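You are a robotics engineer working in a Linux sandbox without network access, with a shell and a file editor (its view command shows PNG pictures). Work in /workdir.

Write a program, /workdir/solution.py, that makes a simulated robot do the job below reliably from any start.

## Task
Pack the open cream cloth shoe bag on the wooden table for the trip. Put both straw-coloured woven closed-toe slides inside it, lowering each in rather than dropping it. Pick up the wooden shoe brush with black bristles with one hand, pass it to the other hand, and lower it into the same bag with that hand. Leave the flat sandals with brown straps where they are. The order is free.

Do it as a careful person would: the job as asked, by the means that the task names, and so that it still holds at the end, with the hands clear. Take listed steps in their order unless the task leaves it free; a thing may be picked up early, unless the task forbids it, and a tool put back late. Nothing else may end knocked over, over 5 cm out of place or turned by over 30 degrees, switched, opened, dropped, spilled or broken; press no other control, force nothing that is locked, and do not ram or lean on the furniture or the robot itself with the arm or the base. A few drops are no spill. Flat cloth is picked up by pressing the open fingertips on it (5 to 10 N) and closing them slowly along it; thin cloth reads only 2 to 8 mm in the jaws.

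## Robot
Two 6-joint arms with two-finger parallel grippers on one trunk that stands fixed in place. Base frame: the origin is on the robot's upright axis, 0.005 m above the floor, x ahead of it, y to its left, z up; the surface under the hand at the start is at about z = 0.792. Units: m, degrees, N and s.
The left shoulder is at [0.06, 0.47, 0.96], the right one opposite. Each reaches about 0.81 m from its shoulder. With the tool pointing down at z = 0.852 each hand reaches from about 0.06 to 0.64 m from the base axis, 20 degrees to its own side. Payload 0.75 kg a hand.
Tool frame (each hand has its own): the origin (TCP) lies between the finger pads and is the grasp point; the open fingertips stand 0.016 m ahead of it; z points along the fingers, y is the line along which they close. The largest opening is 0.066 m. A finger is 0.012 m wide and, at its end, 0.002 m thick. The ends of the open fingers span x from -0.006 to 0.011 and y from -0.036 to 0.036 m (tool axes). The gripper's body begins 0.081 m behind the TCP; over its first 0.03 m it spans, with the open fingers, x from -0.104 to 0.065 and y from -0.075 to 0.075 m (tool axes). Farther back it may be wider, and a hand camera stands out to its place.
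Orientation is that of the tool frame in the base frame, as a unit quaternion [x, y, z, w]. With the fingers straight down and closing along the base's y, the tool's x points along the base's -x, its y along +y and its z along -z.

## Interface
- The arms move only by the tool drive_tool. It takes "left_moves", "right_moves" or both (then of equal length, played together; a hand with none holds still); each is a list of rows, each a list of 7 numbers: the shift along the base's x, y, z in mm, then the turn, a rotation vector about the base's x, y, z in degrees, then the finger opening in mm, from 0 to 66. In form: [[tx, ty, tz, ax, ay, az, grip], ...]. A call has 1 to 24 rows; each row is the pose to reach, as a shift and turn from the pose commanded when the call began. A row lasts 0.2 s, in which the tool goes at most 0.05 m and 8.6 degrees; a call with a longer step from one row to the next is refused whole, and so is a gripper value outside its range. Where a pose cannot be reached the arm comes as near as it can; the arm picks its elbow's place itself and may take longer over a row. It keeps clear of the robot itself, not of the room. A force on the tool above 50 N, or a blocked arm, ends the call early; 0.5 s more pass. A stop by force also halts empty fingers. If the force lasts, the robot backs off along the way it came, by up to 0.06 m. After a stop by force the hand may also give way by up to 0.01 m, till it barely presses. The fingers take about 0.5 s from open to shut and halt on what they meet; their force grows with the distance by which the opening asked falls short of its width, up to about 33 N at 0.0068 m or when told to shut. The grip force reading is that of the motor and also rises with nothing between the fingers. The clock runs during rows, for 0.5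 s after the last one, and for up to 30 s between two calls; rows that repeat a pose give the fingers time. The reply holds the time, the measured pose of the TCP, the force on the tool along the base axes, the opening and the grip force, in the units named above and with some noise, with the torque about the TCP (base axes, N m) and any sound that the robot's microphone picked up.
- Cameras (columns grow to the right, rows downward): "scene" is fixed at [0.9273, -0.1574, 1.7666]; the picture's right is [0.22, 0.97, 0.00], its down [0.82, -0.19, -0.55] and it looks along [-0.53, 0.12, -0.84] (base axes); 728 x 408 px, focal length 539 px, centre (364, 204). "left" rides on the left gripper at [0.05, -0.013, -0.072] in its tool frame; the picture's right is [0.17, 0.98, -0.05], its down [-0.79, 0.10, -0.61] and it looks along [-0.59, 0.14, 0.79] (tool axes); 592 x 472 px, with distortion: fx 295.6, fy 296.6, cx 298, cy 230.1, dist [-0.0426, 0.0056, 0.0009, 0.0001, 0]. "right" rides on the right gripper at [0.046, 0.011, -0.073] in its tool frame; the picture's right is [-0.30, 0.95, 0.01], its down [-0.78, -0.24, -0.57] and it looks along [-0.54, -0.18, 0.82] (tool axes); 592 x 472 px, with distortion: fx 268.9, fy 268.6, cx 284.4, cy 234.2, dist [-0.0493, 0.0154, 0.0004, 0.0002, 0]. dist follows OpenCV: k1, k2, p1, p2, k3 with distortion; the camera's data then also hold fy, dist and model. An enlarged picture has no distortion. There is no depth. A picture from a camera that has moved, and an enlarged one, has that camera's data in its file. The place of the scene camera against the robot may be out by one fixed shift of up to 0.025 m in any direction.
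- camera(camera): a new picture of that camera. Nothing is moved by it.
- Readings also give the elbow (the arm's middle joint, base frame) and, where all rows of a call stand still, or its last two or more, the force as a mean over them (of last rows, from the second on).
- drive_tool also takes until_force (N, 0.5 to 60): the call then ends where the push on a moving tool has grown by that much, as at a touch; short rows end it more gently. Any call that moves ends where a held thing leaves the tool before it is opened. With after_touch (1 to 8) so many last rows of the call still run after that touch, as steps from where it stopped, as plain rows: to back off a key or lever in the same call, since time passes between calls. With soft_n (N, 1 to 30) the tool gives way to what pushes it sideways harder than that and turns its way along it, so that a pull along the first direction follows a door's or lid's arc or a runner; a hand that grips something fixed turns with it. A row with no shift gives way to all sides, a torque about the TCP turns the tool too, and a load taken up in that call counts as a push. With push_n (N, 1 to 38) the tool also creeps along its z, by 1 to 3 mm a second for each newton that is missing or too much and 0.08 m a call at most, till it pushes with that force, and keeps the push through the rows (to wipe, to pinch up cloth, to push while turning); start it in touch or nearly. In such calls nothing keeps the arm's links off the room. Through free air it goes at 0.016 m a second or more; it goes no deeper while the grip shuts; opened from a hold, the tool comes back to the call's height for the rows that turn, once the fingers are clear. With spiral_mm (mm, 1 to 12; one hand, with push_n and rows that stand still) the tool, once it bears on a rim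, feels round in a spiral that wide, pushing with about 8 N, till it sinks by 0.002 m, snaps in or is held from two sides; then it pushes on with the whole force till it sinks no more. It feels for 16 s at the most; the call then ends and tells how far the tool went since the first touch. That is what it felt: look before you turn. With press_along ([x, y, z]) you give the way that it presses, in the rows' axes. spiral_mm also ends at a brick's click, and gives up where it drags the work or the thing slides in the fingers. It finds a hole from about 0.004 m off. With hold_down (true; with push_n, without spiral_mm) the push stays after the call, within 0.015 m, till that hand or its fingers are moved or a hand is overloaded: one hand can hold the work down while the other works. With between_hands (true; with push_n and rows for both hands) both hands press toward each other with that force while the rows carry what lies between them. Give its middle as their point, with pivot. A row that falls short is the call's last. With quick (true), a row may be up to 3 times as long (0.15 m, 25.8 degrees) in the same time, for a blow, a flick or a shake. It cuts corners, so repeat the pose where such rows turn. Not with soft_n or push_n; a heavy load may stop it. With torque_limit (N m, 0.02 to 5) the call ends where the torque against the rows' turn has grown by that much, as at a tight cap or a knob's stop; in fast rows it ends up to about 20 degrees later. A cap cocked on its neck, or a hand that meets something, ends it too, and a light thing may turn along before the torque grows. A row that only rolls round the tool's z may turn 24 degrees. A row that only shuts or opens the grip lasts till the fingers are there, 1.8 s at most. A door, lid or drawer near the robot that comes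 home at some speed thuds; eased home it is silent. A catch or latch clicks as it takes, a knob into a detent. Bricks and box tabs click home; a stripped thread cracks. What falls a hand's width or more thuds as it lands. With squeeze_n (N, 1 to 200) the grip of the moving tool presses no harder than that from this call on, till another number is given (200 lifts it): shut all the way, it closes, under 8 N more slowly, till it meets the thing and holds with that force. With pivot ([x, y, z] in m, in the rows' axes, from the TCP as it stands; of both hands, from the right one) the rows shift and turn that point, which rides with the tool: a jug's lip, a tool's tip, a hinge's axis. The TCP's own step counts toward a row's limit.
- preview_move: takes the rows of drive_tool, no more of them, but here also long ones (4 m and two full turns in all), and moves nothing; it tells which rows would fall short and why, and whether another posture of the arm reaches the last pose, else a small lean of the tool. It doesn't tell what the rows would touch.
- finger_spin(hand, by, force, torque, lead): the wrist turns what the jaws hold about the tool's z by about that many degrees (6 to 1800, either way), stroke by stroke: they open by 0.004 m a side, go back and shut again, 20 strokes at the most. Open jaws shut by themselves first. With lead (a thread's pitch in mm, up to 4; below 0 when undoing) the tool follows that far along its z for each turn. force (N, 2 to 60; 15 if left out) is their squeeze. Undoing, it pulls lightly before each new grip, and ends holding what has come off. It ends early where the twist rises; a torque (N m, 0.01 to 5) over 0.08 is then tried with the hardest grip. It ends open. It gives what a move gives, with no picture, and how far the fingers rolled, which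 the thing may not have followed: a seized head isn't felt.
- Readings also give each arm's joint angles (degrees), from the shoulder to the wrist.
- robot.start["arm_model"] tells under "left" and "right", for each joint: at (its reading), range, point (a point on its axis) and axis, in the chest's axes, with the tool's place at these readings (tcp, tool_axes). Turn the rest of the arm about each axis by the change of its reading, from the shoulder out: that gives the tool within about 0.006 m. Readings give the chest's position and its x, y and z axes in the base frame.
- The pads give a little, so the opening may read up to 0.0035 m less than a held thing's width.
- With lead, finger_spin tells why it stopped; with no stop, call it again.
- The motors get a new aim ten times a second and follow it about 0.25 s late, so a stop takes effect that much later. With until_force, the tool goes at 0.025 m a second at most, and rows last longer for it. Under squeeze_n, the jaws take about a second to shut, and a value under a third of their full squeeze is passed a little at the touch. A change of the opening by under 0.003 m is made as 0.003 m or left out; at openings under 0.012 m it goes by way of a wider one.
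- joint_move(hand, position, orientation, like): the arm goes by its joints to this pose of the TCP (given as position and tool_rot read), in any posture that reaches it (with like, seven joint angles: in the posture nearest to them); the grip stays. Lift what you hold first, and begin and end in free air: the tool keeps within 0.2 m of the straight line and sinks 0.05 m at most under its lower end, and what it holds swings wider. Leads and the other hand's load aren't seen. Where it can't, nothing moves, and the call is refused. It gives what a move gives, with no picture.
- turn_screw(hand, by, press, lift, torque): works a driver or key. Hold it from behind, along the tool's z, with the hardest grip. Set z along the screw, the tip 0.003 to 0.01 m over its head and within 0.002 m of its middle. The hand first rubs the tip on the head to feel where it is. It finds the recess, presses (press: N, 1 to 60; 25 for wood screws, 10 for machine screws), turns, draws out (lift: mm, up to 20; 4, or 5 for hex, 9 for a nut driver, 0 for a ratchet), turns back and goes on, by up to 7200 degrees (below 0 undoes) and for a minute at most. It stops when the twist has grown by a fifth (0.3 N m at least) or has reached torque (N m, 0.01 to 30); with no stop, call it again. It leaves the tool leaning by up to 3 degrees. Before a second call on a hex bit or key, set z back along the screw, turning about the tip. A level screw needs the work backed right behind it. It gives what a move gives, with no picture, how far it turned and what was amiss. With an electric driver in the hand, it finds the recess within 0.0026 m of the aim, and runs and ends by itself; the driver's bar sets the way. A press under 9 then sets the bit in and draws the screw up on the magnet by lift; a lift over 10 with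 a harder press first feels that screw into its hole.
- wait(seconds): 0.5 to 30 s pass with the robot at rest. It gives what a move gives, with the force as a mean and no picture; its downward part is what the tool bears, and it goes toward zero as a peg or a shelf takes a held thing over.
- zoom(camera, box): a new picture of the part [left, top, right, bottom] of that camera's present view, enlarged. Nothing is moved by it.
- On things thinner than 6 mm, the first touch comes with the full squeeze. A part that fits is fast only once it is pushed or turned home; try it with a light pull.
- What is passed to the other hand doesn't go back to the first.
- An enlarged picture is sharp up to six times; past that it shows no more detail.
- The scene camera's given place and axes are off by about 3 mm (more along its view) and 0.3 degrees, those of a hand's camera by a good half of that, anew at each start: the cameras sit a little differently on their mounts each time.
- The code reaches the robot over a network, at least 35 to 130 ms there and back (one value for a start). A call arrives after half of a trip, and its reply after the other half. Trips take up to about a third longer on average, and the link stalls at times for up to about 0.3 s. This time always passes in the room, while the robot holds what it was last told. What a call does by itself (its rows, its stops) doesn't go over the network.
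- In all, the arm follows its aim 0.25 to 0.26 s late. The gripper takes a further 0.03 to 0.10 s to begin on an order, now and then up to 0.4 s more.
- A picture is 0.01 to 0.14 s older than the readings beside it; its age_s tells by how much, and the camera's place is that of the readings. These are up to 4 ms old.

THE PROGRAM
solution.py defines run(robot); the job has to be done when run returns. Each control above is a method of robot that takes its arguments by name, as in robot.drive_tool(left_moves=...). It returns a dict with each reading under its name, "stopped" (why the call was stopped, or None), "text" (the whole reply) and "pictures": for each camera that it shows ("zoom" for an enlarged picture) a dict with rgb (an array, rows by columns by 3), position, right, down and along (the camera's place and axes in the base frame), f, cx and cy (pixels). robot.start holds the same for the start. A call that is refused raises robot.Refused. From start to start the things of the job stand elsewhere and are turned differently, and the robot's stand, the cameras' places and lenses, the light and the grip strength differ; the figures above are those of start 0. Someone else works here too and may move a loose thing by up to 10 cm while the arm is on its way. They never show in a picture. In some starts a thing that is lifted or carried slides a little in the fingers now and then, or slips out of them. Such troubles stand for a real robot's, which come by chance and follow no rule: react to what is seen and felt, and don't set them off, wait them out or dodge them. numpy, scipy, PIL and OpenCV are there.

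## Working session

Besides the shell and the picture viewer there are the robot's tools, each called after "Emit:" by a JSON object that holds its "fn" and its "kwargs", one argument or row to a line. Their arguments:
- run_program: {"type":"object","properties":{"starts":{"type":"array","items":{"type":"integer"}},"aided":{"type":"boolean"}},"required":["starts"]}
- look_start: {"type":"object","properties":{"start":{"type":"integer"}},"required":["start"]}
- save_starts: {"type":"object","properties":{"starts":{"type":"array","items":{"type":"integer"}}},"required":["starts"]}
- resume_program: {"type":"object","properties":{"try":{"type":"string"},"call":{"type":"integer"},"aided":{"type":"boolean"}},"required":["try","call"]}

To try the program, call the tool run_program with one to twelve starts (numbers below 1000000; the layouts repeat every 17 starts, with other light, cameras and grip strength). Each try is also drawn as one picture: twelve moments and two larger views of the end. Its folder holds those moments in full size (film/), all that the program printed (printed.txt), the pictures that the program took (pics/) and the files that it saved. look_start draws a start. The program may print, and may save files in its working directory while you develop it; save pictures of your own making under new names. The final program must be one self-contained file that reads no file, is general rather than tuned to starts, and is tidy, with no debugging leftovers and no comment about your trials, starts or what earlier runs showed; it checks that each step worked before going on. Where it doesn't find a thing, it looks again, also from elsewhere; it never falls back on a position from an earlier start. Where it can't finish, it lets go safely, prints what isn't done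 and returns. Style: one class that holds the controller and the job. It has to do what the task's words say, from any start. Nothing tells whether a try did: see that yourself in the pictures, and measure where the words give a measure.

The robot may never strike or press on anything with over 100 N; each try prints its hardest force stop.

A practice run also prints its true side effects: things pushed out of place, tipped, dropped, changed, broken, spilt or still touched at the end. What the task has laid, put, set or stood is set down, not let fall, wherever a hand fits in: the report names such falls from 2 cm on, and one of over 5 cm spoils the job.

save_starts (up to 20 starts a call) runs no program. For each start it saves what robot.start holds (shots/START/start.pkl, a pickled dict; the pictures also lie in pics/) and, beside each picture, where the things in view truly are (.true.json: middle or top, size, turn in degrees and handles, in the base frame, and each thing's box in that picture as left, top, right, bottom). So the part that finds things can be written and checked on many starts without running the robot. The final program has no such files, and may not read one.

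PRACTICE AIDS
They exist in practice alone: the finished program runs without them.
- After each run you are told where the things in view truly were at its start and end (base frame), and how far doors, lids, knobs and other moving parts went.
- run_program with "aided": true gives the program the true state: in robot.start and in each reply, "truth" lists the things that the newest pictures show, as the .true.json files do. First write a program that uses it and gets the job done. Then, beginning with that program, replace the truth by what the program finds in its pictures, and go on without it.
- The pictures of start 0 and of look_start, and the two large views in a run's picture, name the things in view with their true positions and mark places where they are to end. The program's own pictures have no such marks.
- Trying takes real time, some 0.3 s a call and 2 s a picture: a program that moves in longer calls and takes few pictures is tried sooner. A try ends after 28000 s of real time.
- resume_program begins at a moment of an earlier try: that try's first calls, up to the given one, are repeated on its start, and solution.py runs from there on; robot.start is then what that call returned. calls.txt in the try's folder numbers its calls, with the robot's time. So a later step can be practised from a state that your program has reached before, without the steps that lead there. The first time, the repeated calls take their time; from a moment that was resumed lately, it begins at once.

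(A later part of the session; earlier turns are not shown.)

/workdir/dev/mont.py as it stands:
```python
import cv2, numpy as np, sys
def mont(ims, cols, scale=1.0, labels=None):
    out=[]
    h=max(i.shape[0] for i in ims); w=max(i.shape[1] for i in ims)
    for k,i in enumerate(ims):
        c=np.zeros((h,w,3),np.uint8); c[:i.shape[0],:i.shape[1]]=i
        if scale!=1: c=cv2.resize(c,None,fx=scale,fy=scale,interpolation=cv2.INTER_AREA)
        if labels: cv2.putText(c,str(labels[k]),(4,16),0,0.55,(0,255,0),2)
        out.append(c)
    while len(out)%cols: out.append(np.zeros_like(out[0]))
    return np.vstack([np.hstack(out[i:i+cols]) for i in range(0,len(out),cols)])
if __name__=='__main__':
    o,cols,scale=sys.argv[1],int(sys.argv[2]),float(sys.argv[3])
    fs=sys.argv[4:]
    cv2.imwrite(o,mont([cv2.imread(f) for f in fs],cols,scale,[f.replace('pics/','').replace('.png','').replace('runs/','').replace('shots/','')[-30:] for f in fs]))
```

View /tmp/a.jpg

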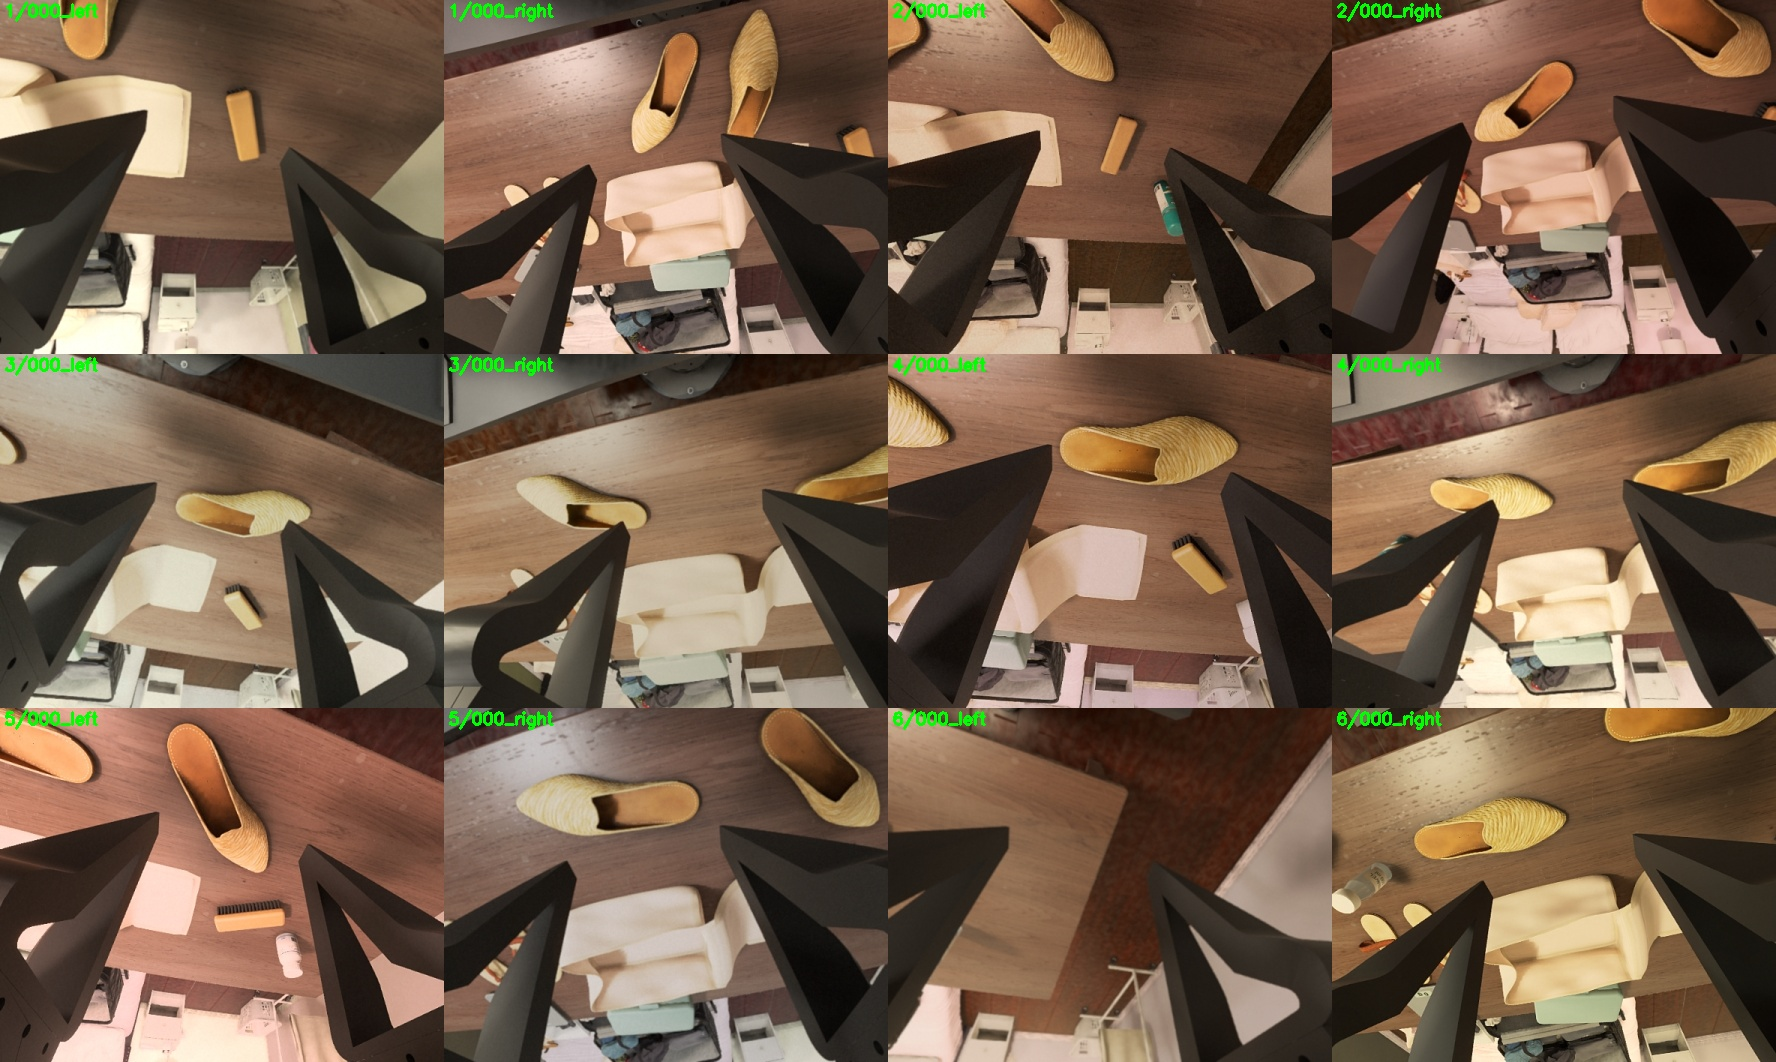

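```bash
cd /workdir; cat > dev/cal0.py <<'E'
import pickle,json,numpy as np,cv2
from scipy.spatial.transform import Rotation as Ro
def proj(p,X):
    R=np.array([p['right'],p['down'],p['along']]); c=(np.atleast_2d(X)-p['position'])@R.T
    x,y=c[:,0]/c[:,2],c[:,1]/c[:,2]
    if 'dist' in p:
        k1,k2,p1,p2,k3=p['dist']; r=x*x+y*y; s=1+k1*r+k2*r*r
        x,y=x*s+2*p1*x*y+p2*(r+2*x*x),y*s+p1*(r+2*y*y)+2*p2*x*y
    return np.c_[p['f']*x+p['cx'],p.get('fy',p['f'])*y+p['cy']]
for s in range(20):
    st=pickle.load(open(f'shots/{s}/start.pkl','rb'))
    out=f'{s:2d}'
    for c in ['scene','left']:
        p=st['pictures'][c]
        for t in json.load(open(f'shots/{s}/pics/000_{c}.true.json'))['things']:
            if t['name']=='shoe brush' and 'box' in t:
                C=np.array([[a,b,d] for a in(-.5,.5) for b in (-.5,.5) for d in (-.5,.5)])*t['size']
                X=Ro.from_euler('z',t['yaw'],degrees=True).apply(C)+t['centre']
                u=proj(p,X); b=np.r_[u.min(0),u.max(0)]
                d=np.array(t['box'])-b
                out+=f' {c} {np.round(d,1)} f={p["f"]} {p["rgb"].shape[:2]}'
    for c in ['left','right']:
        p=st['pictures'][c]; R=Ro.from_quat(st[c+'_tool_rot'])
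        out+=f' {np.round(R.inv().apply(p["position"]-st[c+"_position"]),3)}{np.round(R.inv().apply(p["along"]),2)}'
    print(out)
E
python3 dev/cal0.py
```

```text
 0 scene [8.1 6.5 4.1 4.1] f=539.4 (408, 728) left [ -5.8  -2.9 -14.2  -6.5] f=295.6 (472, 592) [ 0.051 -0.013 -0.072][-0.59  0.15  0.79] [ 0.045  0.011 -0.074][-0.54 -0.18  0.82]
 1 scene [ 1.5  7.6 -3.9  3.5] f=483.7 (408, 728) left [ -6.4 -13.5  -6.2 -17.9] f=294.2 (472, 592) [ 0.053 -0.019 -0.073][-0.58  0.21  0.78] [ 0.05   0.012 -0.074][-0.53 -0.1   0.84]
 2 scene [ 0.5  2.  -3.2 -1.2] f=445.3 (408, 728) left [ 1.5 10.8  1.7  4.3] f=262.9 (472, 592) [ 0.053 -0.009 -0.074][-0.57  0.14  0.81] [ 0.047  0.017 -0.072][-0.63 -0.11  0.77]
 3 scene [ 4.5 -5.9 -2.1 -9.2] f=560.5 (408, 728) left [ -6.3 -11.8  -8.5 -17.7] f=302.3 (472, 592) [ 0.055 -0.012 -0.075][-0.54  0.09  0.84] [ 0.052  0.008 -0.071][-0.54 -0.21  0.81]
 4 scene [-1.3 -1.  -6.4 -6.4] f=560.5 (408, 728) left [19.5  4.1 14.9 -2. ] f=355.7 (472, 592) [ 0.051 -0.016 -0.072][-0.63  0.1   0.77] [ 0.051  0.012 -0.07 ][-0.61 -0.16  0.78]
 5 scene [ -5.3   5.4 -10.7   0.1] f=545.0 (408, 728) left [-3.4 -3.7 -5.3 -9.2] f=314.3 (472, 592) [ 0.055 -0.017 -0.075][-0.64  0.13  0.75] [ 0.047  0.015 -0.07 ][-0.6 -0.1  0.8]
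 6 scene [-1.7 -1.  -6.2 -5.1] f=426.2 (408, 728) [ 0.047 -0.007 -0.07 ][-0.51  0.2   0.84] [ 0.05   0.013 -0.073][-0.52 -0.18  0.83]
 7 scene [ 9.3  2.9  5.5 -2.5] f=448.1 (408, 728) left [ -7.5 -11.8 -12.3 -13.4] f=307.6 (472, 592) [ 0.053 -0.015 -0.072][-0.53  0.2   0.83] [ 0.051  0.012 -0.069][-0.61 -0.11  0.78]
 8 scene [9.  3.8 4.1 2. ] f=560.5 (408, 728) left [  6.   -3.8  -3.9 -10. ] f=306.6 (472, 592) [ 0.052 -0.009 -0.075][-0.56  0.2   0.81] [ 0.053  0.011 -0.072][-0.58 -0.14  0.8 ]
 9 scene [-5.9 -1.8 -9.6 -6. ] f=460.2 (408, 728) left [ 2.3  5.8 -0.8  1.9] f=282.4 (472, 592) [ 0.051 -0.01  -0.073][-0.62  0.13  0.77] [ 0.051  0.012 -0.074][-0.53 -0.09  0.84]
10 scene [11.1 -4.5  7.2 -7.4] f=560.5 (408, 728) left [ 2.9 23.  -1.7 19.1] f=310.3 (472, 592) [ 0.047 -0.009 -0.07 ][-0.59  0.12  0.8 ] [ 0.048  0.017 -0.071][-0.52 -0.18  0.84]
11 scene [  4.4  -1.7   2.2 -12.7] f=431.0 (408, 728) left [-13.6   0.2 -18.5  -3.8] f=321.0 (472, 592) [ 0.052 -0.011 -0.073][-0.64  0.11  0.76] [ 0.047  0.017 -0.074][-0.63 -0.21  0.75]
12 scene [ 2.2 -4.4 -1.  -7.8] f=448.1 (408, 728) left [ -5.2  11.9 -33.4  13.3] f=348.7 (472, 592) [ 0.055 -0.011 -0.075][-0.58  0.09  0.81] [ 0.054  0.01  -0.074][-0.54 -0.15  0.83]
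13 scene [8.3 4.2 4.2 0.8] f=560.5 (408, 728) left [ 3.6 11.4 -1.5 -5.3] f=302.2 (472, 592) [ 0.053 -0.018 -0.072][-0.57  0.19  0.8 ] [ 0.047  0.014 -0.074][-0.56 -0.2   0.8 ]
14 scene [ 0.8  3.8 -1.9  1. ] f=440.8 (408, 728) left [15.8  3.1  9.7 -0.5] f=300.1 (472, 592) [ 0.053 -0.019 -0.074][-0.52  0.21  0.83] [ 0.049  0.015 -0.072][-0.64 -0.17  0.75]
15 scene [-2.7 -2.1 -6.6 -6.2] f=560.5 (408, 728) left [  7.9 -13.    2.3 -18.6] f=274.4 (472, 592) [ 0.049 -0.018 -0.076][-0.52  0.11  0.85] [ 0.047  0.009 -0.075][-0.63 -0.15  0.76]
16 scene [ 8.2  5.8  6.6 -9.2] f=482.2 (408, 728) left [  5.3 -14.3  -1.2 -23.3] f=318.6 (472, 592) [ 0.047 -0.015 -0.071][-0.55  0.19  0.81] [ 0.045  0.013 -0.074][-0.63 -0.19  0.76]
17 scene [ 9.9  0.8  5.8 -5.3] f=437.0 (408, 728) left [ -5.7  -4.2 -37.4 -10.8] f=331.9 (472, 592) [ 0.051 -0.008 -0.075][-0.54  0.13  0.83] [ 0.044  0.016 -0.071][-0.52 -0.13  0.85]
18 scene [ 8.   1.   4.3 -3.1] f=436.5 (408, 728) left [ -1.6 -16.1  -2.5 -20.5] f=296.1 (472, 592) [ 0.05  -0.013 -0.074][-0.58  0.2   0.79] [ 0.045  0.017 -0.073][-0.53 -0.15  0.84]
19 scene [ 9.1 -1.1  5.3 -6.7] f=428.1 (408, 728) left [-2.3 12.8 -5.8  5.9] f=307.0 (472, 592) [ 0.046 -0.015 -0.073][-0.61  0.21  0.76] [ 0.052  0.007 -0.07 ][-0.61 -0.21  0.76]
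```

```bash
cd /workdir; cat > dev/lib0.py <<'E'
import numpy as np, pickle, time
from scipy.spatial.transform import Rotation as Ro
DOWN=Ro.from_quat([0,1,0,0])
def Rz(a): return Ro.from_euler('z',a,degrees=True)
class B:
    def __init__(s,robot):
        s.r=robot; s.last=robot.start; s.log=[]
        s.p={h:np.array(s.last[h+'_position']) for h in('left','right')}
        s.R={h:Ro.from_quat(s.last[h+'_tool_rot']) for h in('left','right')}
        s.g={h:s.last[h+'_finger_gap']*1000 for h in('left','right')}
        s.T={}
        s.note(s.last)
    def note(s,o,tag=''):
        for t in o.get('truth',[]) or []: s.T[t['name']]=t
        s.log.append((tag,o))
    def show(s,h,tag=''):
        o=s.last
        e=(np.array(o[h+'_position'])-s.p[h])*1000
        er=(Ro.from_quat(o[h+'_tool_rot'])*s.R[h].inv()).as_rotvec(degrees=True)
        print(tag,h,'t',o['time_s'],'p',o[h+'_position'],'err',e.round(1),er.round(1),'F',o[h+'_contact_force'],'gap',o[h+'_finger_gap'],o[h+'_grasp_force'],'q',o[h+'_joint angles'],o['stopped'] or '',[ (k,o[k]) for k in o if 'sound' in k])
    def go(s,h,p=None,R=None,g=None,v=0.04,w=8,hold=0,tag='',**kw):
        p=s.p[h] if p is None else np.array(p,float); R=s.R[h] if R is None else R; g=s.g[h] if g is None else g
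        d=p-s.p[h]; rv=(R*s.R[h].inv()).as_rotvec(degrees=True)
        n=max(1,int(np.ceil(max(np.linalg.norm(d)/v,np.linalg.norm(rv)/w))))
        k=0
        while k<n:
            m=min(24-hold,n-k)
            rows=[[*(d*1000*(i+1)/n),*(rv*(i+1)/n),g] for i in range(m)]
            rows=[[float(x) for x in r] for r in rows+[rows[-1]]*hold]
            s.last=s.r.drive_tool(**{h+'_moves':rows},**kw); s.note(s.last,tag); k+=m
            if s.last['stopped']: break
        s.p[h],s.R[h],s.g[h]=p,R,g
        s.show(h,tag)
        if s.last['stopped']:
            print(s.last['text'][:400])
            s.p[h]=np.array(s.last[h+'_position']); s.R[h]=Ro.from_quat(s.last[h+'_tool_rot'])
        return s.last
    def cam(s,c,tag=''):
        o=s.r.camera(camera=c); s.note(o,tag); return o
    def zoom(s,X,r=0.2):
        p=s.r.start['pictures']['scene']; M=np.array([p['right'],p['down'],p['along']]); c=M@(np.array(X)-p['position'])
        u=p['f']*c[:2]/c[2]+[p['cx'],p['cy']]; a=p['f']*r/c[2]
        box=[int(max(0,u[0]-a)),int(max(0,u[1]-a*.7)),int(min(728,u[0]+a)),int(min(408,u[1]+a*.7))]
        o=s.r.zoom(camera='scene',box=box); s.note(o,'zoom'); return o
    def save(s): pickle.dump(s.log,open('log.pkl','wb'))
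E
cat > dev/e1.py <<'E'
def run(robot):
    b=B(robot)
    try:
        print(type(robot.start['truth']), robot.start['truth'])
        t=b.T['left woven slide']; c=np.array(t['centre']); z=t['foot_top_z'][0]; L,W,H=t['size']
        o=b.zoom(c); print({k:(v if k!='rgb' else v.shape) for k,v in o['pictures']['zoom'].items()}, o.keys(), o['text'])
        h='right'
        print(robot.preview_move(right_moves=[[0,0,0,0,0,0,66]])['text'])
        print(robot.preview_move(right_moves=[[200,0,-200,0,0,0,66],[400,0,-200,0,0,0,66]]))
        o=b.go(h,[c[0],c[1],z+0.25],DOWN); print(o.keys(), o['text'], o['pictures'].keys())
        o=b.cam(h); print(o.keys(), o['text'])
        for a in (-90,0,90,180):
            yaw=(t['yaw']-90+a+180)%360-180 if a!=180 else 130
            d=Rz(yaw).apply([1,0,0])
            b.go(h,[*(c[:2]-0.10*d[:2]),z+0.10],Rz(yaw)*DOWN); b.cam(h)
        b.go(h,[c[0]-0.06,c[1],z+0.1],Ro.from_euler('y',30,degrees=True)*DOWN); b.cam(h)
        b.go(h,[0.45,-0.15,z+0.1],DOWN)
        b.go(h,[0.45,-0.15,z+0.04],DOWN,hold=2)
        b.go(h,[0.45,-0.15,z-0.01],DOWN,v=0.005,until_force=8,tag='touch')
        b.go(h,hold=2,tag='stay'); b.cam(h)
        b.go(h,b.p[h]+[0,0,0.05],hold=2)
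        b.go(h,[0.45,-0.2,z+0.25],DOWN);b.cam(h)
        b.go(h,[0.55,-0.2,z+0.2],DOWN);b.cam(h)
        b.cam('scene')
    finally: b.save()
E
cat dev/lib0.py dev/e1.py > solution.py
```

```text
(no output)
```

Emit:
{"fn": "run_program", "kwargs": {
  "starts": [14],
  "aided": true
}}

```text
start 14: the program ran to its end; ended at 28 s after 26 calls; force stops 0; side effects: slide l lies mostly off the cloth; slide r lies mostly off the cloth; shoe brush lies mostly off the cloth; picture: runs/003_start14/film.png
truly, at the start (base frame, m): left woven slide middle [0.373, -0.353, 0.83], turned 99.0 degrees; shoe bag middle [0.676, -0.126, 0.835]; right woven slide middle [0.297, 0.167, 0.83], turned -79.0 degrees; shoe brush middle [0.643, 0.212, 0.821], turned 3.0 degrees
truly, at the end (base frame, m): left woven slide middle [0.373, -0.353, 0.83], turned 99.0 degrees; shoe bag middle [0.676, -0.126, 0.835]; right woven slide middle [0.297, 0.167, 0.83], turned -79.0 degrees; shoe brush middle [0.643, 0.212, 0.821], turned 3.0 degrees; left sandal plait middle [0.641, -0.479, 0.814], its own corners [[0.639, -0.54, 0.812], [0.657, -0.538, 0.812], [0.65, -0.478, 0.812], [0.632, -0.481, 0.812]], 77% lying open; wash case lid middle [0.913, -0.201, 0.896], turned to -0.0 degrees (shut 0.0, open 110.0); left sandal outer strap middle [0.713, -0.49, 0.815], its own corners [[0.758, -0.508, 0.823], [0.761, -0.499, 0.823], [0.667, -0.471, 0.811], [0.664, -0.48, 0.811]], 100% lying open; left braided sandal middle [0.688, -0.506, 0.813], turned 7.0 degrees; left sandal inner strap middle [0.715, -0.525, 0.826], its own corners [[0.762, -0.521, 0.823], [0.76, -0.512, 0.823], [0.672, -0.529, 0.811], [0.674, -0.538, 0.811]], 100% lying open; wash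 case middle [0.916, -0.201, 0.84], turned -95.0 degrees
truly, parts that move: wash case lid turns from 0 (shut) to 110 (open) degrees: -0 at the start, -0 to -0 on the way, -0 at the end
0.2579, 0.9085] err [-2.2 -3.7  8.5] [-0.3 -0.7  0.3] F [2.2, 0.5, 7.2] gap 0.0659 0.1 q [36.1, 7.4, 0.0, 110.7, -0.7, 61.5, 117.0]  []
 right t 8.3 p [0.2742, -0.3707, 0.9055] err [-0.  -2.1  5.5] [ 0.7  0.4 -0.1] F [10.0, 6.4, -2.8] gap 0.0659 0.2 q [24.2, -14.4, 0.0, 136.7, 0.9, 57.8, 14.6]  []
 right t 11.4 p [0.384, -0.451, 0.9048] err [-4.6  0.8  4.8] [ 0.6  1.9 -0.2] F [-13.4, 0.4, -2.4] gap 0.0659 0.1 q [3.0, 2.6, 0.0, 118.1, 0.6, 61.3, -96.1]  []
 right t 12.8 p [0.4326, -0.432, 0.9047] err [-4.7 -2.4  4.7] [-0.2  2.1 -0.5] F [-13.5, -2.4, -2.5] gap 0.0659 0.2 q [5.8, 11.0, 0.0, 106.6, 0.0, 64.5, -123.7]  []
 right t 16.9 p [0.3135, -0.3545, 0.9008] err [ 0.5 -1.5  0.8] [0.6 0.4 0.3] F [10.6, 4.1, -2.2] gap 0.0659 0.0 q [17.8, 12.5, 0.0, 111.2, 9.3, 85.4, 14.2]  []
 right t 19.0 p [0.4437, -0.1569, 0.9011] err [-6.3 -6.9  1.1] [0.3 0.7 0.1] F [-13.7, -12.4, -0.3] gap 0.0659 0.0 q [38.9, 31.7, 0.0, 74.4, 0.8, 74.3, 38.5]  []
 right t 20.4 p [0.4471, -0.1533, 0.8462] err [-2.9 -3.3  6.2] [ 0.9 -0.2  0.1] F [4.9, 2.6, 6.0] gap 0.0659 0.0 q [39.1, 35.8, 0.0, 78.3, 0.6, 65.2, 38.6]  []
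touch right t 22.6 p [0.4485, -0.1521, 0.8171] err [-1.5 -2.1 27.1] [ 0.7 -0.1  0. ] F [-1.5, -0.9, 1.3] gap 0.0659 0.1 q [39.1, 38.8, 0.0, 78.8, 0.6, 61.8, 38.8] stopped in row 9 (right hand): the force on the tool changed by as much as was asked; the commanded pose now lies on the row's line, as far along as the tool got []
time_s: 22.6
left_position: [0.2715, 0.1041, 1.1036]
left_tool_rot: [0.001, 1.0, 0.005, -0.002]
left_contact_force: [-3.3, 5.5, -4.2]
left_ft_torque: [-0.26, -0.08, -0.03]
left_finger_gap: 0.0659
left_grasp_force: 0.1
left_joint angles: [60.0, 14.4, 0.0, 62.5, -0.1, 103.7, 59.9]
left_elbow: [0.126, 0.355, 1.236]
right_position: [0.4485, -0.1521, 0.8171]
right_tool_rot: [0.0, 1.0, 0.006, 0.001]
rig
stay right t 23.8 p [0.4464, -0.1544, 0.8173] err [-2.1 -2.3  0.2] [-0.7  0.6 -0.1] F [-2.7, -3.0, -0.6] gap 0.0659 0.1 q [39.1, 38.8, 0.0, 78.8, 0.4, 62.7, 39.0]  []
 right t 25.3 p [0.446, -0.1542, 0.8503] err [ -2.5  -2.1 -16.8] [-1.8  1.9  0. ] F [-1.9, -1.7, -8.9] gap 0.0659 0.1 q [39.1, 37.1, 0.0, 75.1, 0.4, 70.0, 39.0]  []
 right t 26.9 p [0.4555, -0.1977, 1.0351] err [  5.5   2.3 -14.9] [-1.1  2.1  0. ] F [-3.0, -0.4, -8.7] gap 0.0659 0.1 q [34.4, 27.3, 0.0, 56.0, 0.4, 99.1, 34.4]  []
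 right t 28.3 p [0.5398, -0.198, 1.0126] err [-10.2   2.   12.6] [ 0.5 -0.1  0. ] F [-5.9, -4.1, -1.2] gap 0.0659 0.0 q [29.4, 53.1, 0.0, 13.4, 0.3, 113.3, 29.5]  []
```

```bash
cd /workdir/runs/003_start14; ls . pics film; head -c 7000 printed.txt | grep -v '^left_\|^right_\|^chest'; head -8 calls.txt | cut -c1-200
```

```text
.:
calls.txt
film
film.png
log.pkl
pics
printed.txt
solution.py

film:
00_0s.png
01_5s.png
02_5s.png
03_11s.png
04_17s.png
05_17s.png
06_23s.png
07_23s.png
08_28s.png
09_28s.png
10_28s.png
11_28s.png

pics:
000_left.json
000_left.png
000_right.json
000_right.png
000_scene.json
000_scene.png
001_zoom.json
001_zoom.png
005_right.json
005_right.png
008_right.json
008_right.png
010_right.json
010_right.png
013_right.json
013_right.png
015_right.json
015_right.png
018_right.json
018_right.png
024_right.json
024_right.png
027_right.json
027_right.png
030_right.json
030_right.png
031_scene.json
031_scene.png
<class 'list'> [{'name': 'left woven slide', 'centre': [0.373, -0.353, 0.83], 'size': [0.279, 0.098, 0.059], 'yaw': 99.0, 'tilt': 0, 'foot_top_z': [0.8, 0.859]}, {'name': 'shoe bag', 'centre': [0.676, -0.126, 0.835], 'corners': [[0.796, -0.359, 0.874], [0.758, 0.169, 0.801], [0.55, 0.139, 0.801], [0.589, -0.373, 0.815]], 'top_z': 0.918}, {'name': 'right woven slide', 'centre': [0.297, 0.167, 0.83], 'size': [0.279, 0.098, 0.059], 'yaw': -79.0, 'tilt': 0, 'foot_top_z': [0.8, 0.859]}, {'name': 'shoe brush', 'centre': [0.643, 0.212, 0.821], 'size': [0.144, 0.043, 0.041], 'yaw': 3.0, 'tilt': 0, 'foot_top_z': [0.8, 0.841]}]
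{'position': array([1.0267, 0.0436, 1.6596]), 'right': array([-0.2022,  0.9793,  0.    ]), 'down': array([ 0.7581,  0.1565, -0.6331]), 'along': array([-0.62  , -0.128 , -0.7741]), 'f': 1591.7, 'cx': 737.7, 'cy': 252.7, 'age_s': 0.083, 'rgb': (408, 728, 3)} dict_keys(['stopped', 'text', '3.61 times; it has an f, cx and cy of its own', 'truth', 'pictures']) 3.61 times; it has an f, cx and cy of its own
every row is in reach
{'stopped': None, 'text': 'right hand would fall short: row 2 (row 2: the arm is stretched; short by 0.155 m and 0.0 degrees; no clear posture reaches the last pose from here)', 'right hand would fall short': 'row 2 (row 2: the arm is stretched; short by 0.155 m and 0.0 degrees; no clear posture reaches the last pose from here)', 'truth': [{'name': 'left woven slide', 'centre': [0.373, -0.353, 0.83], 'size': [0.279, 0.098, 0.059], 'yaw': 99.0, 'tilt': 0, 'foot_top_z': [0.8, 0.859]}, {'name': 'shoe bag', 'centre': [0.676, -0.126, 0.835], 'corners': [[0.796, -0.359, 0.874], [0.758, 0.169, 0.801], [0.55, 0.139, 0.801], [0.589, -0.373, 0.815]], 'top_z': 0.918}, {'name': 'right woven slide', 'centre': [0.297, 0.167, 0.83], 'size': [0.279, 0.098, 0.059], 'yaw': -79.0, 'tilt': 0, 'foot_top_z': [0.8, 0.859]}, {'name': 'shoe brush', 'centre': [0.643, 0.212, 0.821], 'size': [0.144, 0.043, 0.041], 'yaw': 3.0, 'tilt': 0, 'foot_top_z': [0.8, 0.841]}], 'pictures': {}}
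 right t 2.2 p [0.3737, -0.3511, 1.0498] err [ 0.7  1.9 -0.2] [-0.1  1.1  0.1] F [14.8, 6.6, 6.3] gap 0.0659 0.1 q [20.6, -3.8, 0.0, 96.4, 0.3, 88.5, 20.4]  []
dict_keys(['stopped', 'text', 'time_s', 'left_position', 'left_tool_rot', 'left_contact_force', 'left_ft_torque', 'left_finger_gap', 'left_grasp_force', 'left_joint angles', 'left_elbow', 'right_position', 'right_tool_rot', 'right_contact_force', 'right_ft_torque', 'right_finger_gap', 'right_grasp_force', 'right_joint angles', 'right_elbow', "right joints allow a turn about the tool's z of", 'chest position', 'chest axes', 'truth', 'pictures']) time_s: 2.2
right joints allow a turn about the tool's z of: [150.0, -190.0]
dict_keys(['stopped', 'text', 'taken', 'truth', 'pictures']) taken
 right t 5.1 p [0.3552, -0.2579, 0.9085] err [-2.2 -3.7  8.5] [-0.3 -0.7  0.3] F [2.2, 0.5, 7.2] gap 0.0659 0.1 q [36.1, 7.4, 0.0, 110.7, -0.7, 61.5, 117.0]  []
 right t 8.3 p [0.2742, -0.3707, 0.9055] err [-0.  -2.1  5.5] [ 0.7  0.4 -0.1] F [10.0, 6.4, -2.8] gap 0.0659 0.2 q [24.2, -14.4, 0.0, 136.7, 0.9, 57.8, 14.6]  []
 right t 11.4 p [0.384, -0.451, 0.9048] err [-4.6  0.8  4.8] [ 0.6  1.9 -0.2] F [-13.4, 0.4, -2.4] gap 0.0659 0.1 q [3.0, 2.6, 0.0, 118.1, 0.6, 61.3, -96.1]  []
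 right t 12.8 p [0.4326, -0.432, 0.9047] err [-4.7 -2.4  4.7] [-0.2  2.1 -0.5] F [-13.5, -2.4, -2.5] gap 0.0659 0.2 q [5.8, 11.0, 0.0, 106.6, 0.0, 64.5, -123.7]  []
 right t 16.9 p [0.3135, -0.3545, 0.9008] err [ 0.5 -1.5  0.8] [0.6 0.4 0.3] F [10.6, 4.1, -2.2] gap 0.0659 0.0 q [17.8, 12.5, 0.0, 111.2, 9.3, 85.4, 14.2]  []
 right t 19.0 p [0.4437, -0.1569, 0.9011] err [-6.3 -6.9  1.1] [0.3 0.7 0.1] F [-13.7, -12.4, -0.3] gap 0.0659 0.0 q [38.9, 31.7, 0.0, 74.4, 0.8, 74.3, 38.5]  []
 right t 20.4 p [0.4471, -0.1533, 0.8462] err [-2.9 -3.3  6.2] [ 0.9 -0.2  0.1] F [4.9, 2.6, 6.0] gap 0.0659 0.0 q [39.1, 35.8, 0.0, 78.3, 0.6, 65.2, 38.6]  []
touch right t 22.6 p [0.4485, -0.1521, 0.8171] err [-1.5 -2.1 27.1] [ 0.7 -0.1  0. ] F [-1.5, -0.9, 1.3] gap 0.0659 0.1 q [39.1, 38.8, 0.0, 78.8, 0.6, 61.8, 38.8] stopped in row 9 (right hand): the force on the tool changed by as much as was asked; the commanded pose now lies on the row's line, as far along as the tool got []
time_s: 22.6
rig
stay right t 23.8 p [0.4464, -0.1544, 0.8173] err [-2.1 -2.3  0.2] [-0.7  0.6 -0.1] F [-2.7, -3.0, -0.6] gap 0.0659 0.1 q [39.1, 38.8, 0.0, 78.8, 0.4, 62.7, 39.0]  []
 right t 25.3 p [0.446, -0.1542, 0.8503] err [ -2.5  -2.1 -16.8] [-1.8  1.9  0. ] F [-1.9, -1.7, -8.9] gap 0.0659 0.1 q [39.1, 37.1, 0.0, 75.1, 0.4, 70.0, 39.0]  []
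 right t 26.9 p [0.4555, -0.1977, 1.0351] err [  5.5   2.3 -14.9] [-1.1  2.1  0. ] F [-3.0, -0.4, -8.7] gap 0.0659 0.1 q [34.4, 27.3, 0.0, 56.0, 0.4, 99.1, 34.4]  []
 right t 28.3 p [0.5398, -0.198, 1.0126] err [-10.2   2.   12.6] [ 0.5 -0.1  0. ] F [-5.9, -4.1, -1.2] gap 0.0659 0.0 q [29.4, 53.1, 0.0, 13.4, 0.3, 113.3, 29.5]  []
1 0.1 s zoom
2 0.2 s preview_move
3 0.2 s preview_move
4 2.2 s drive_tool
5 2.3 s camera
6 5.1 s drive_tool
7 5.2 s camera
8 8.3 s drive_tool
```

View /workdir/runs/003_start14/film.png

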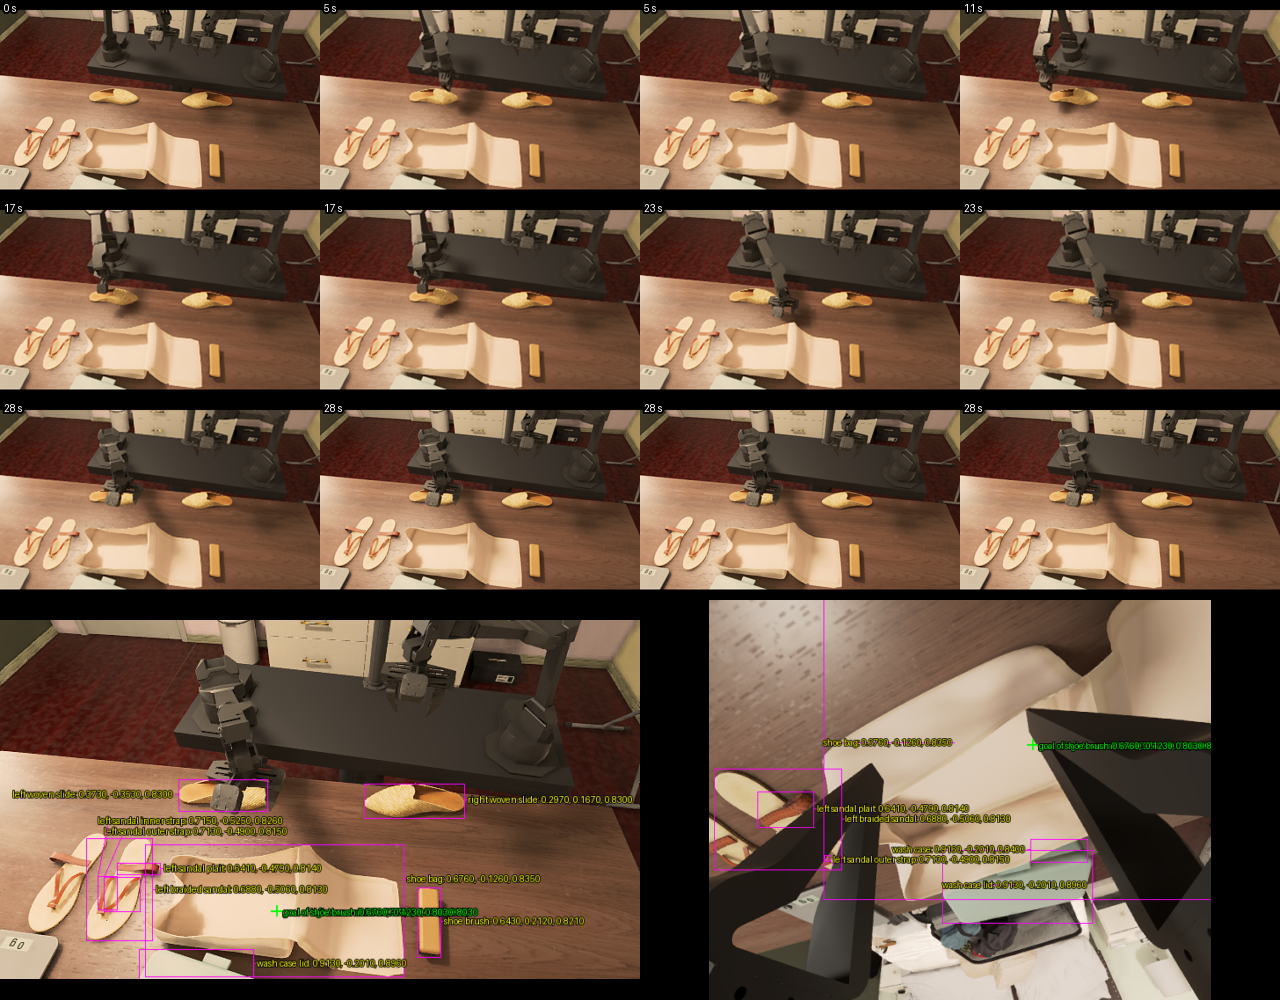

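```bash
cd /workdir; python3 dev/mont.py /tmp/a.jpg 3 1 runs/003_start14/pics/{005,008,010,013,018}_right.png runs/003_start14/pics/001_zoom.png
```

```text
(no output)
```

View /tmp/a.jpg

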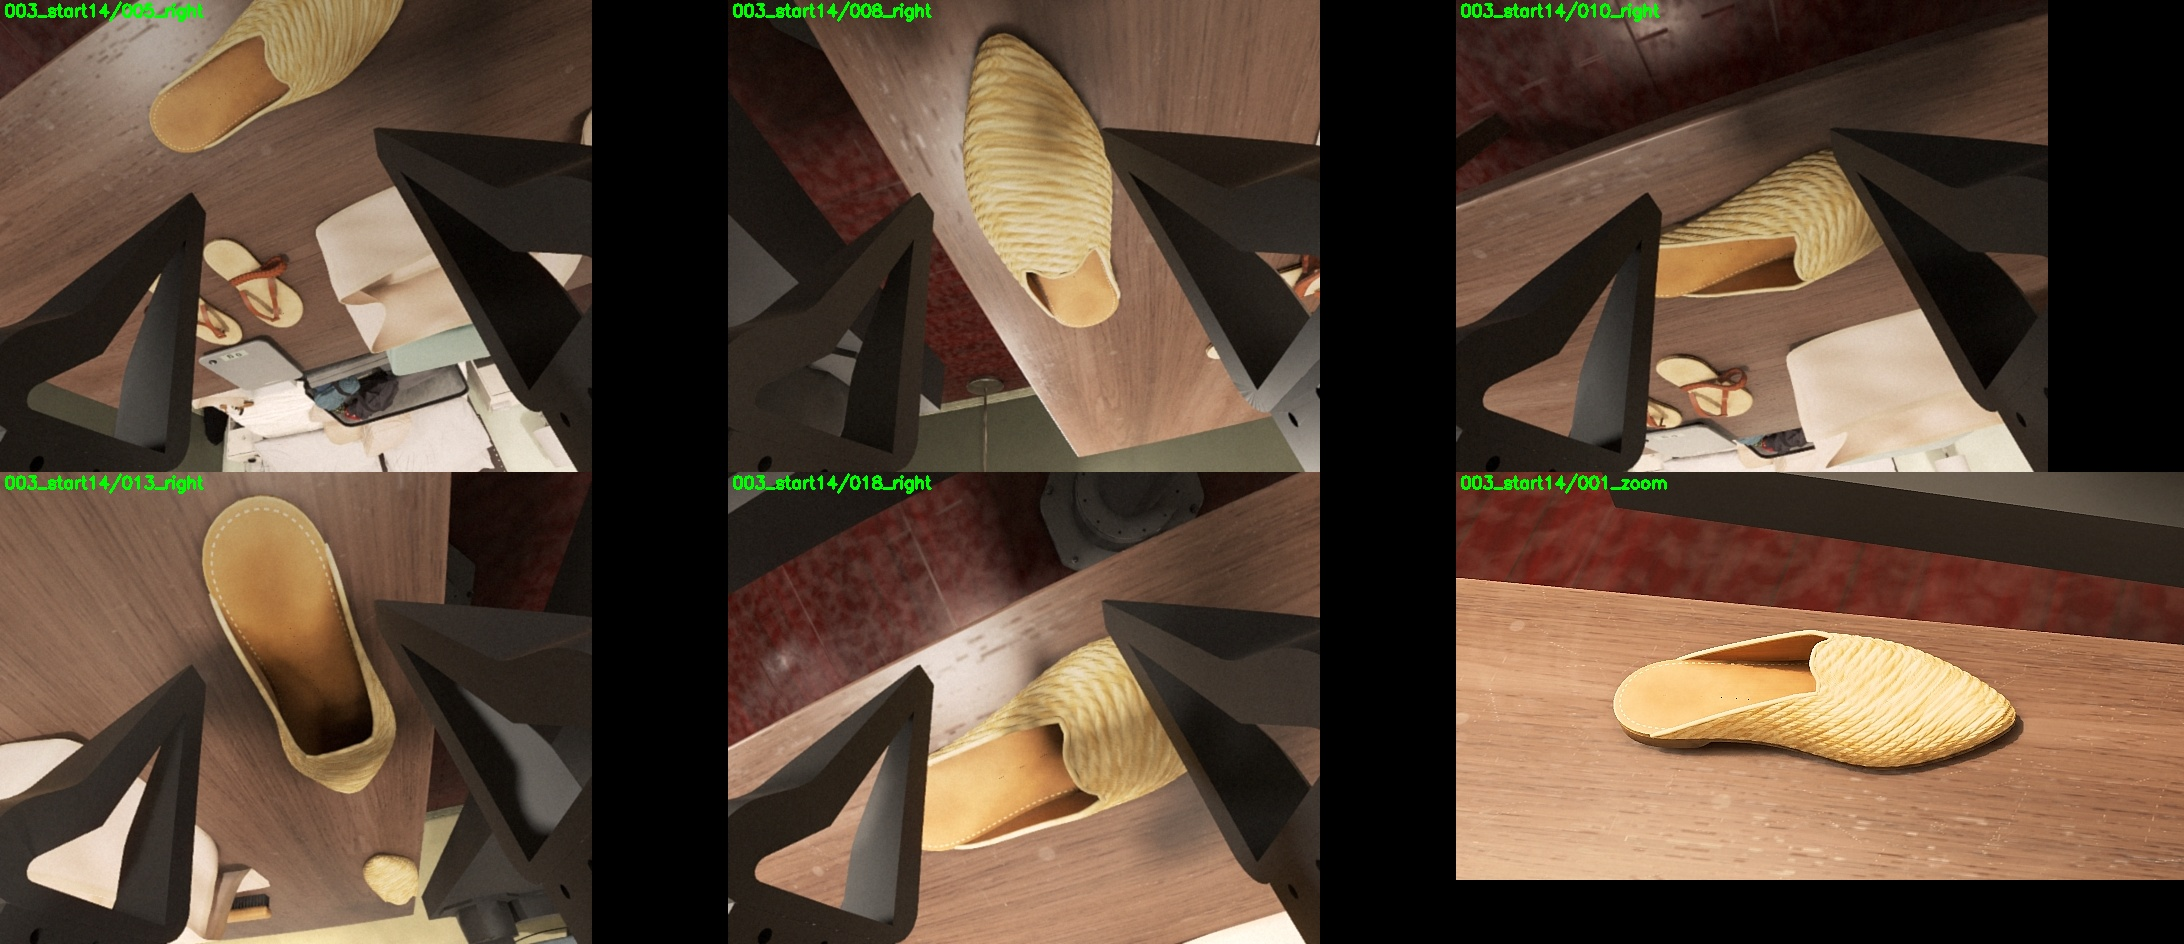

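```bash
cd /workdir; cat > dev/kin.py <<'E'
import numpy as np
from scipy.spatial.transform import Rotation as Ro
class Kin:
    J=[0,1,3,4,5,6]
    def __init__(s,start,h):
        m=start['arm_model'][h]; o=np.array(start['chest position']); A=np.array(start['chest axes'])
        s.at=np.radians(m['at'])[s.J]; s.pt=np.array(m['point'])[s.J]@A+o; ax=np.array(m['axis'])[s.J]@A
        s.ax=ax/np.linalg.norm(ax,axis=1)[:,None]; s.tcp=np.array(m['tcp'])@A+o
        s.R=Ro.from_matrix((np.array(m['tool_axes'])@A).T).as_matrix(); s.rng=np.radians(m['range'])[s.J]
    def fk(s,q):
        R=np.eye(3); t=np.zeros(3); P=[];A=[]
        Rs=Ro.from_rotvec(s.ax*(q-s.at)[:,None]).as_matrix()
        for p,a,r in zip(s.pt,s.ax,Rs):
            P.append(R@p+t); A.append(R@a); t=t+R@(p-r@p); R=R@r
        x=R@s.tcp+t; A=np.array(A)
        return x,R@s.R,np.vstack([np.cross(A,x-np.array(P)).T,A.T])
    def ik(s,p,R,q):
        q=q.copy()
        for i in range(40):
            x,M,J=s.fk(q); e=np.r_[p-x,Ro.from_matrix(R@M.T).as_rotvec()]
            if np.abs(e).max()<1e-5: break
            d=np.linalg.solve(J.T@J+1e-5*np.eye(6),J.T@e); q+=d*min(1,0.3/np.abs(d).max())
        return q
E
cat > dev/e2.py <<'E'
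def run(robot):
    b=B(robot); b.show=lambda *a:None
    for h,sg in(('right',-1),('left',1)):
        K=Kin(robot.start,h)
        def go(p=None,R=None,**k):
            q0=np.radians(b.last[h+'_joint angles'])[K.J]
            o=b.go(h,None if p is None else [p[0],sg*p[1],p[2]],R,**k)
            q=np.radians(o[h+'_joint angles'])[K.J]; qm=K.ik(np.array(o[h+'_position']),Ro.from_quat(o[h+'_tool_rot']).as_matrix(),q); qc=K.ik(b.p[h],b.R[h].as_matrix(),q)
            tau=K.fk(q)[2].T@np.r_[o[h+'_contact_force'],o[h+'_ft_torque']]
            f=lambda a,n:' '.join(f'{x:6.{n}f}' for x in a)
            print(h[0],'dq',f(np.degrees(q-q0),1),'| lag',f(np.degrees(qc-qm),2),'| tau',f(tau,2),'|',np.abs(np.degrees(q-qm)).max().round(2))
        go(hold=2)
        go([0.3,0.3,1.05],DOWN)
        go(hold=10)
        go([0.4,0.2,0.98],Rz(30)*DOWN)
        go([0.4,0.2,0.95],v=0.01)
        go([0.4,0.2,0.93],v=0.003)
        go([0.4,0.2,0.94])
        go([0.4,0.2,0.95])
        go([0.4,0.2,0.98])
        go([0.4,0.2,1.0],v=0.003)
        go([0.6,0.2,1.05],Ro.from_euler('y',-40,degrees=True)*DOWN)
        go([0.68,0.2,1.0])
        go([0.68,0.2,0.97],v=0.01)
        go([0.68,0.2,1.02],v=0.01)
        go([0.3,0.35,1.02],Ro.from_euler('x',20,degrees=True)*DOWN)
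        go([0.3,0.35,1.02],Ro.from_euler('x',-20,degrees=True)*DOWN)
E
cat dev/lib0.py dev/kin.py dev/e2.py > solution.py
```

```text
(no output)
```

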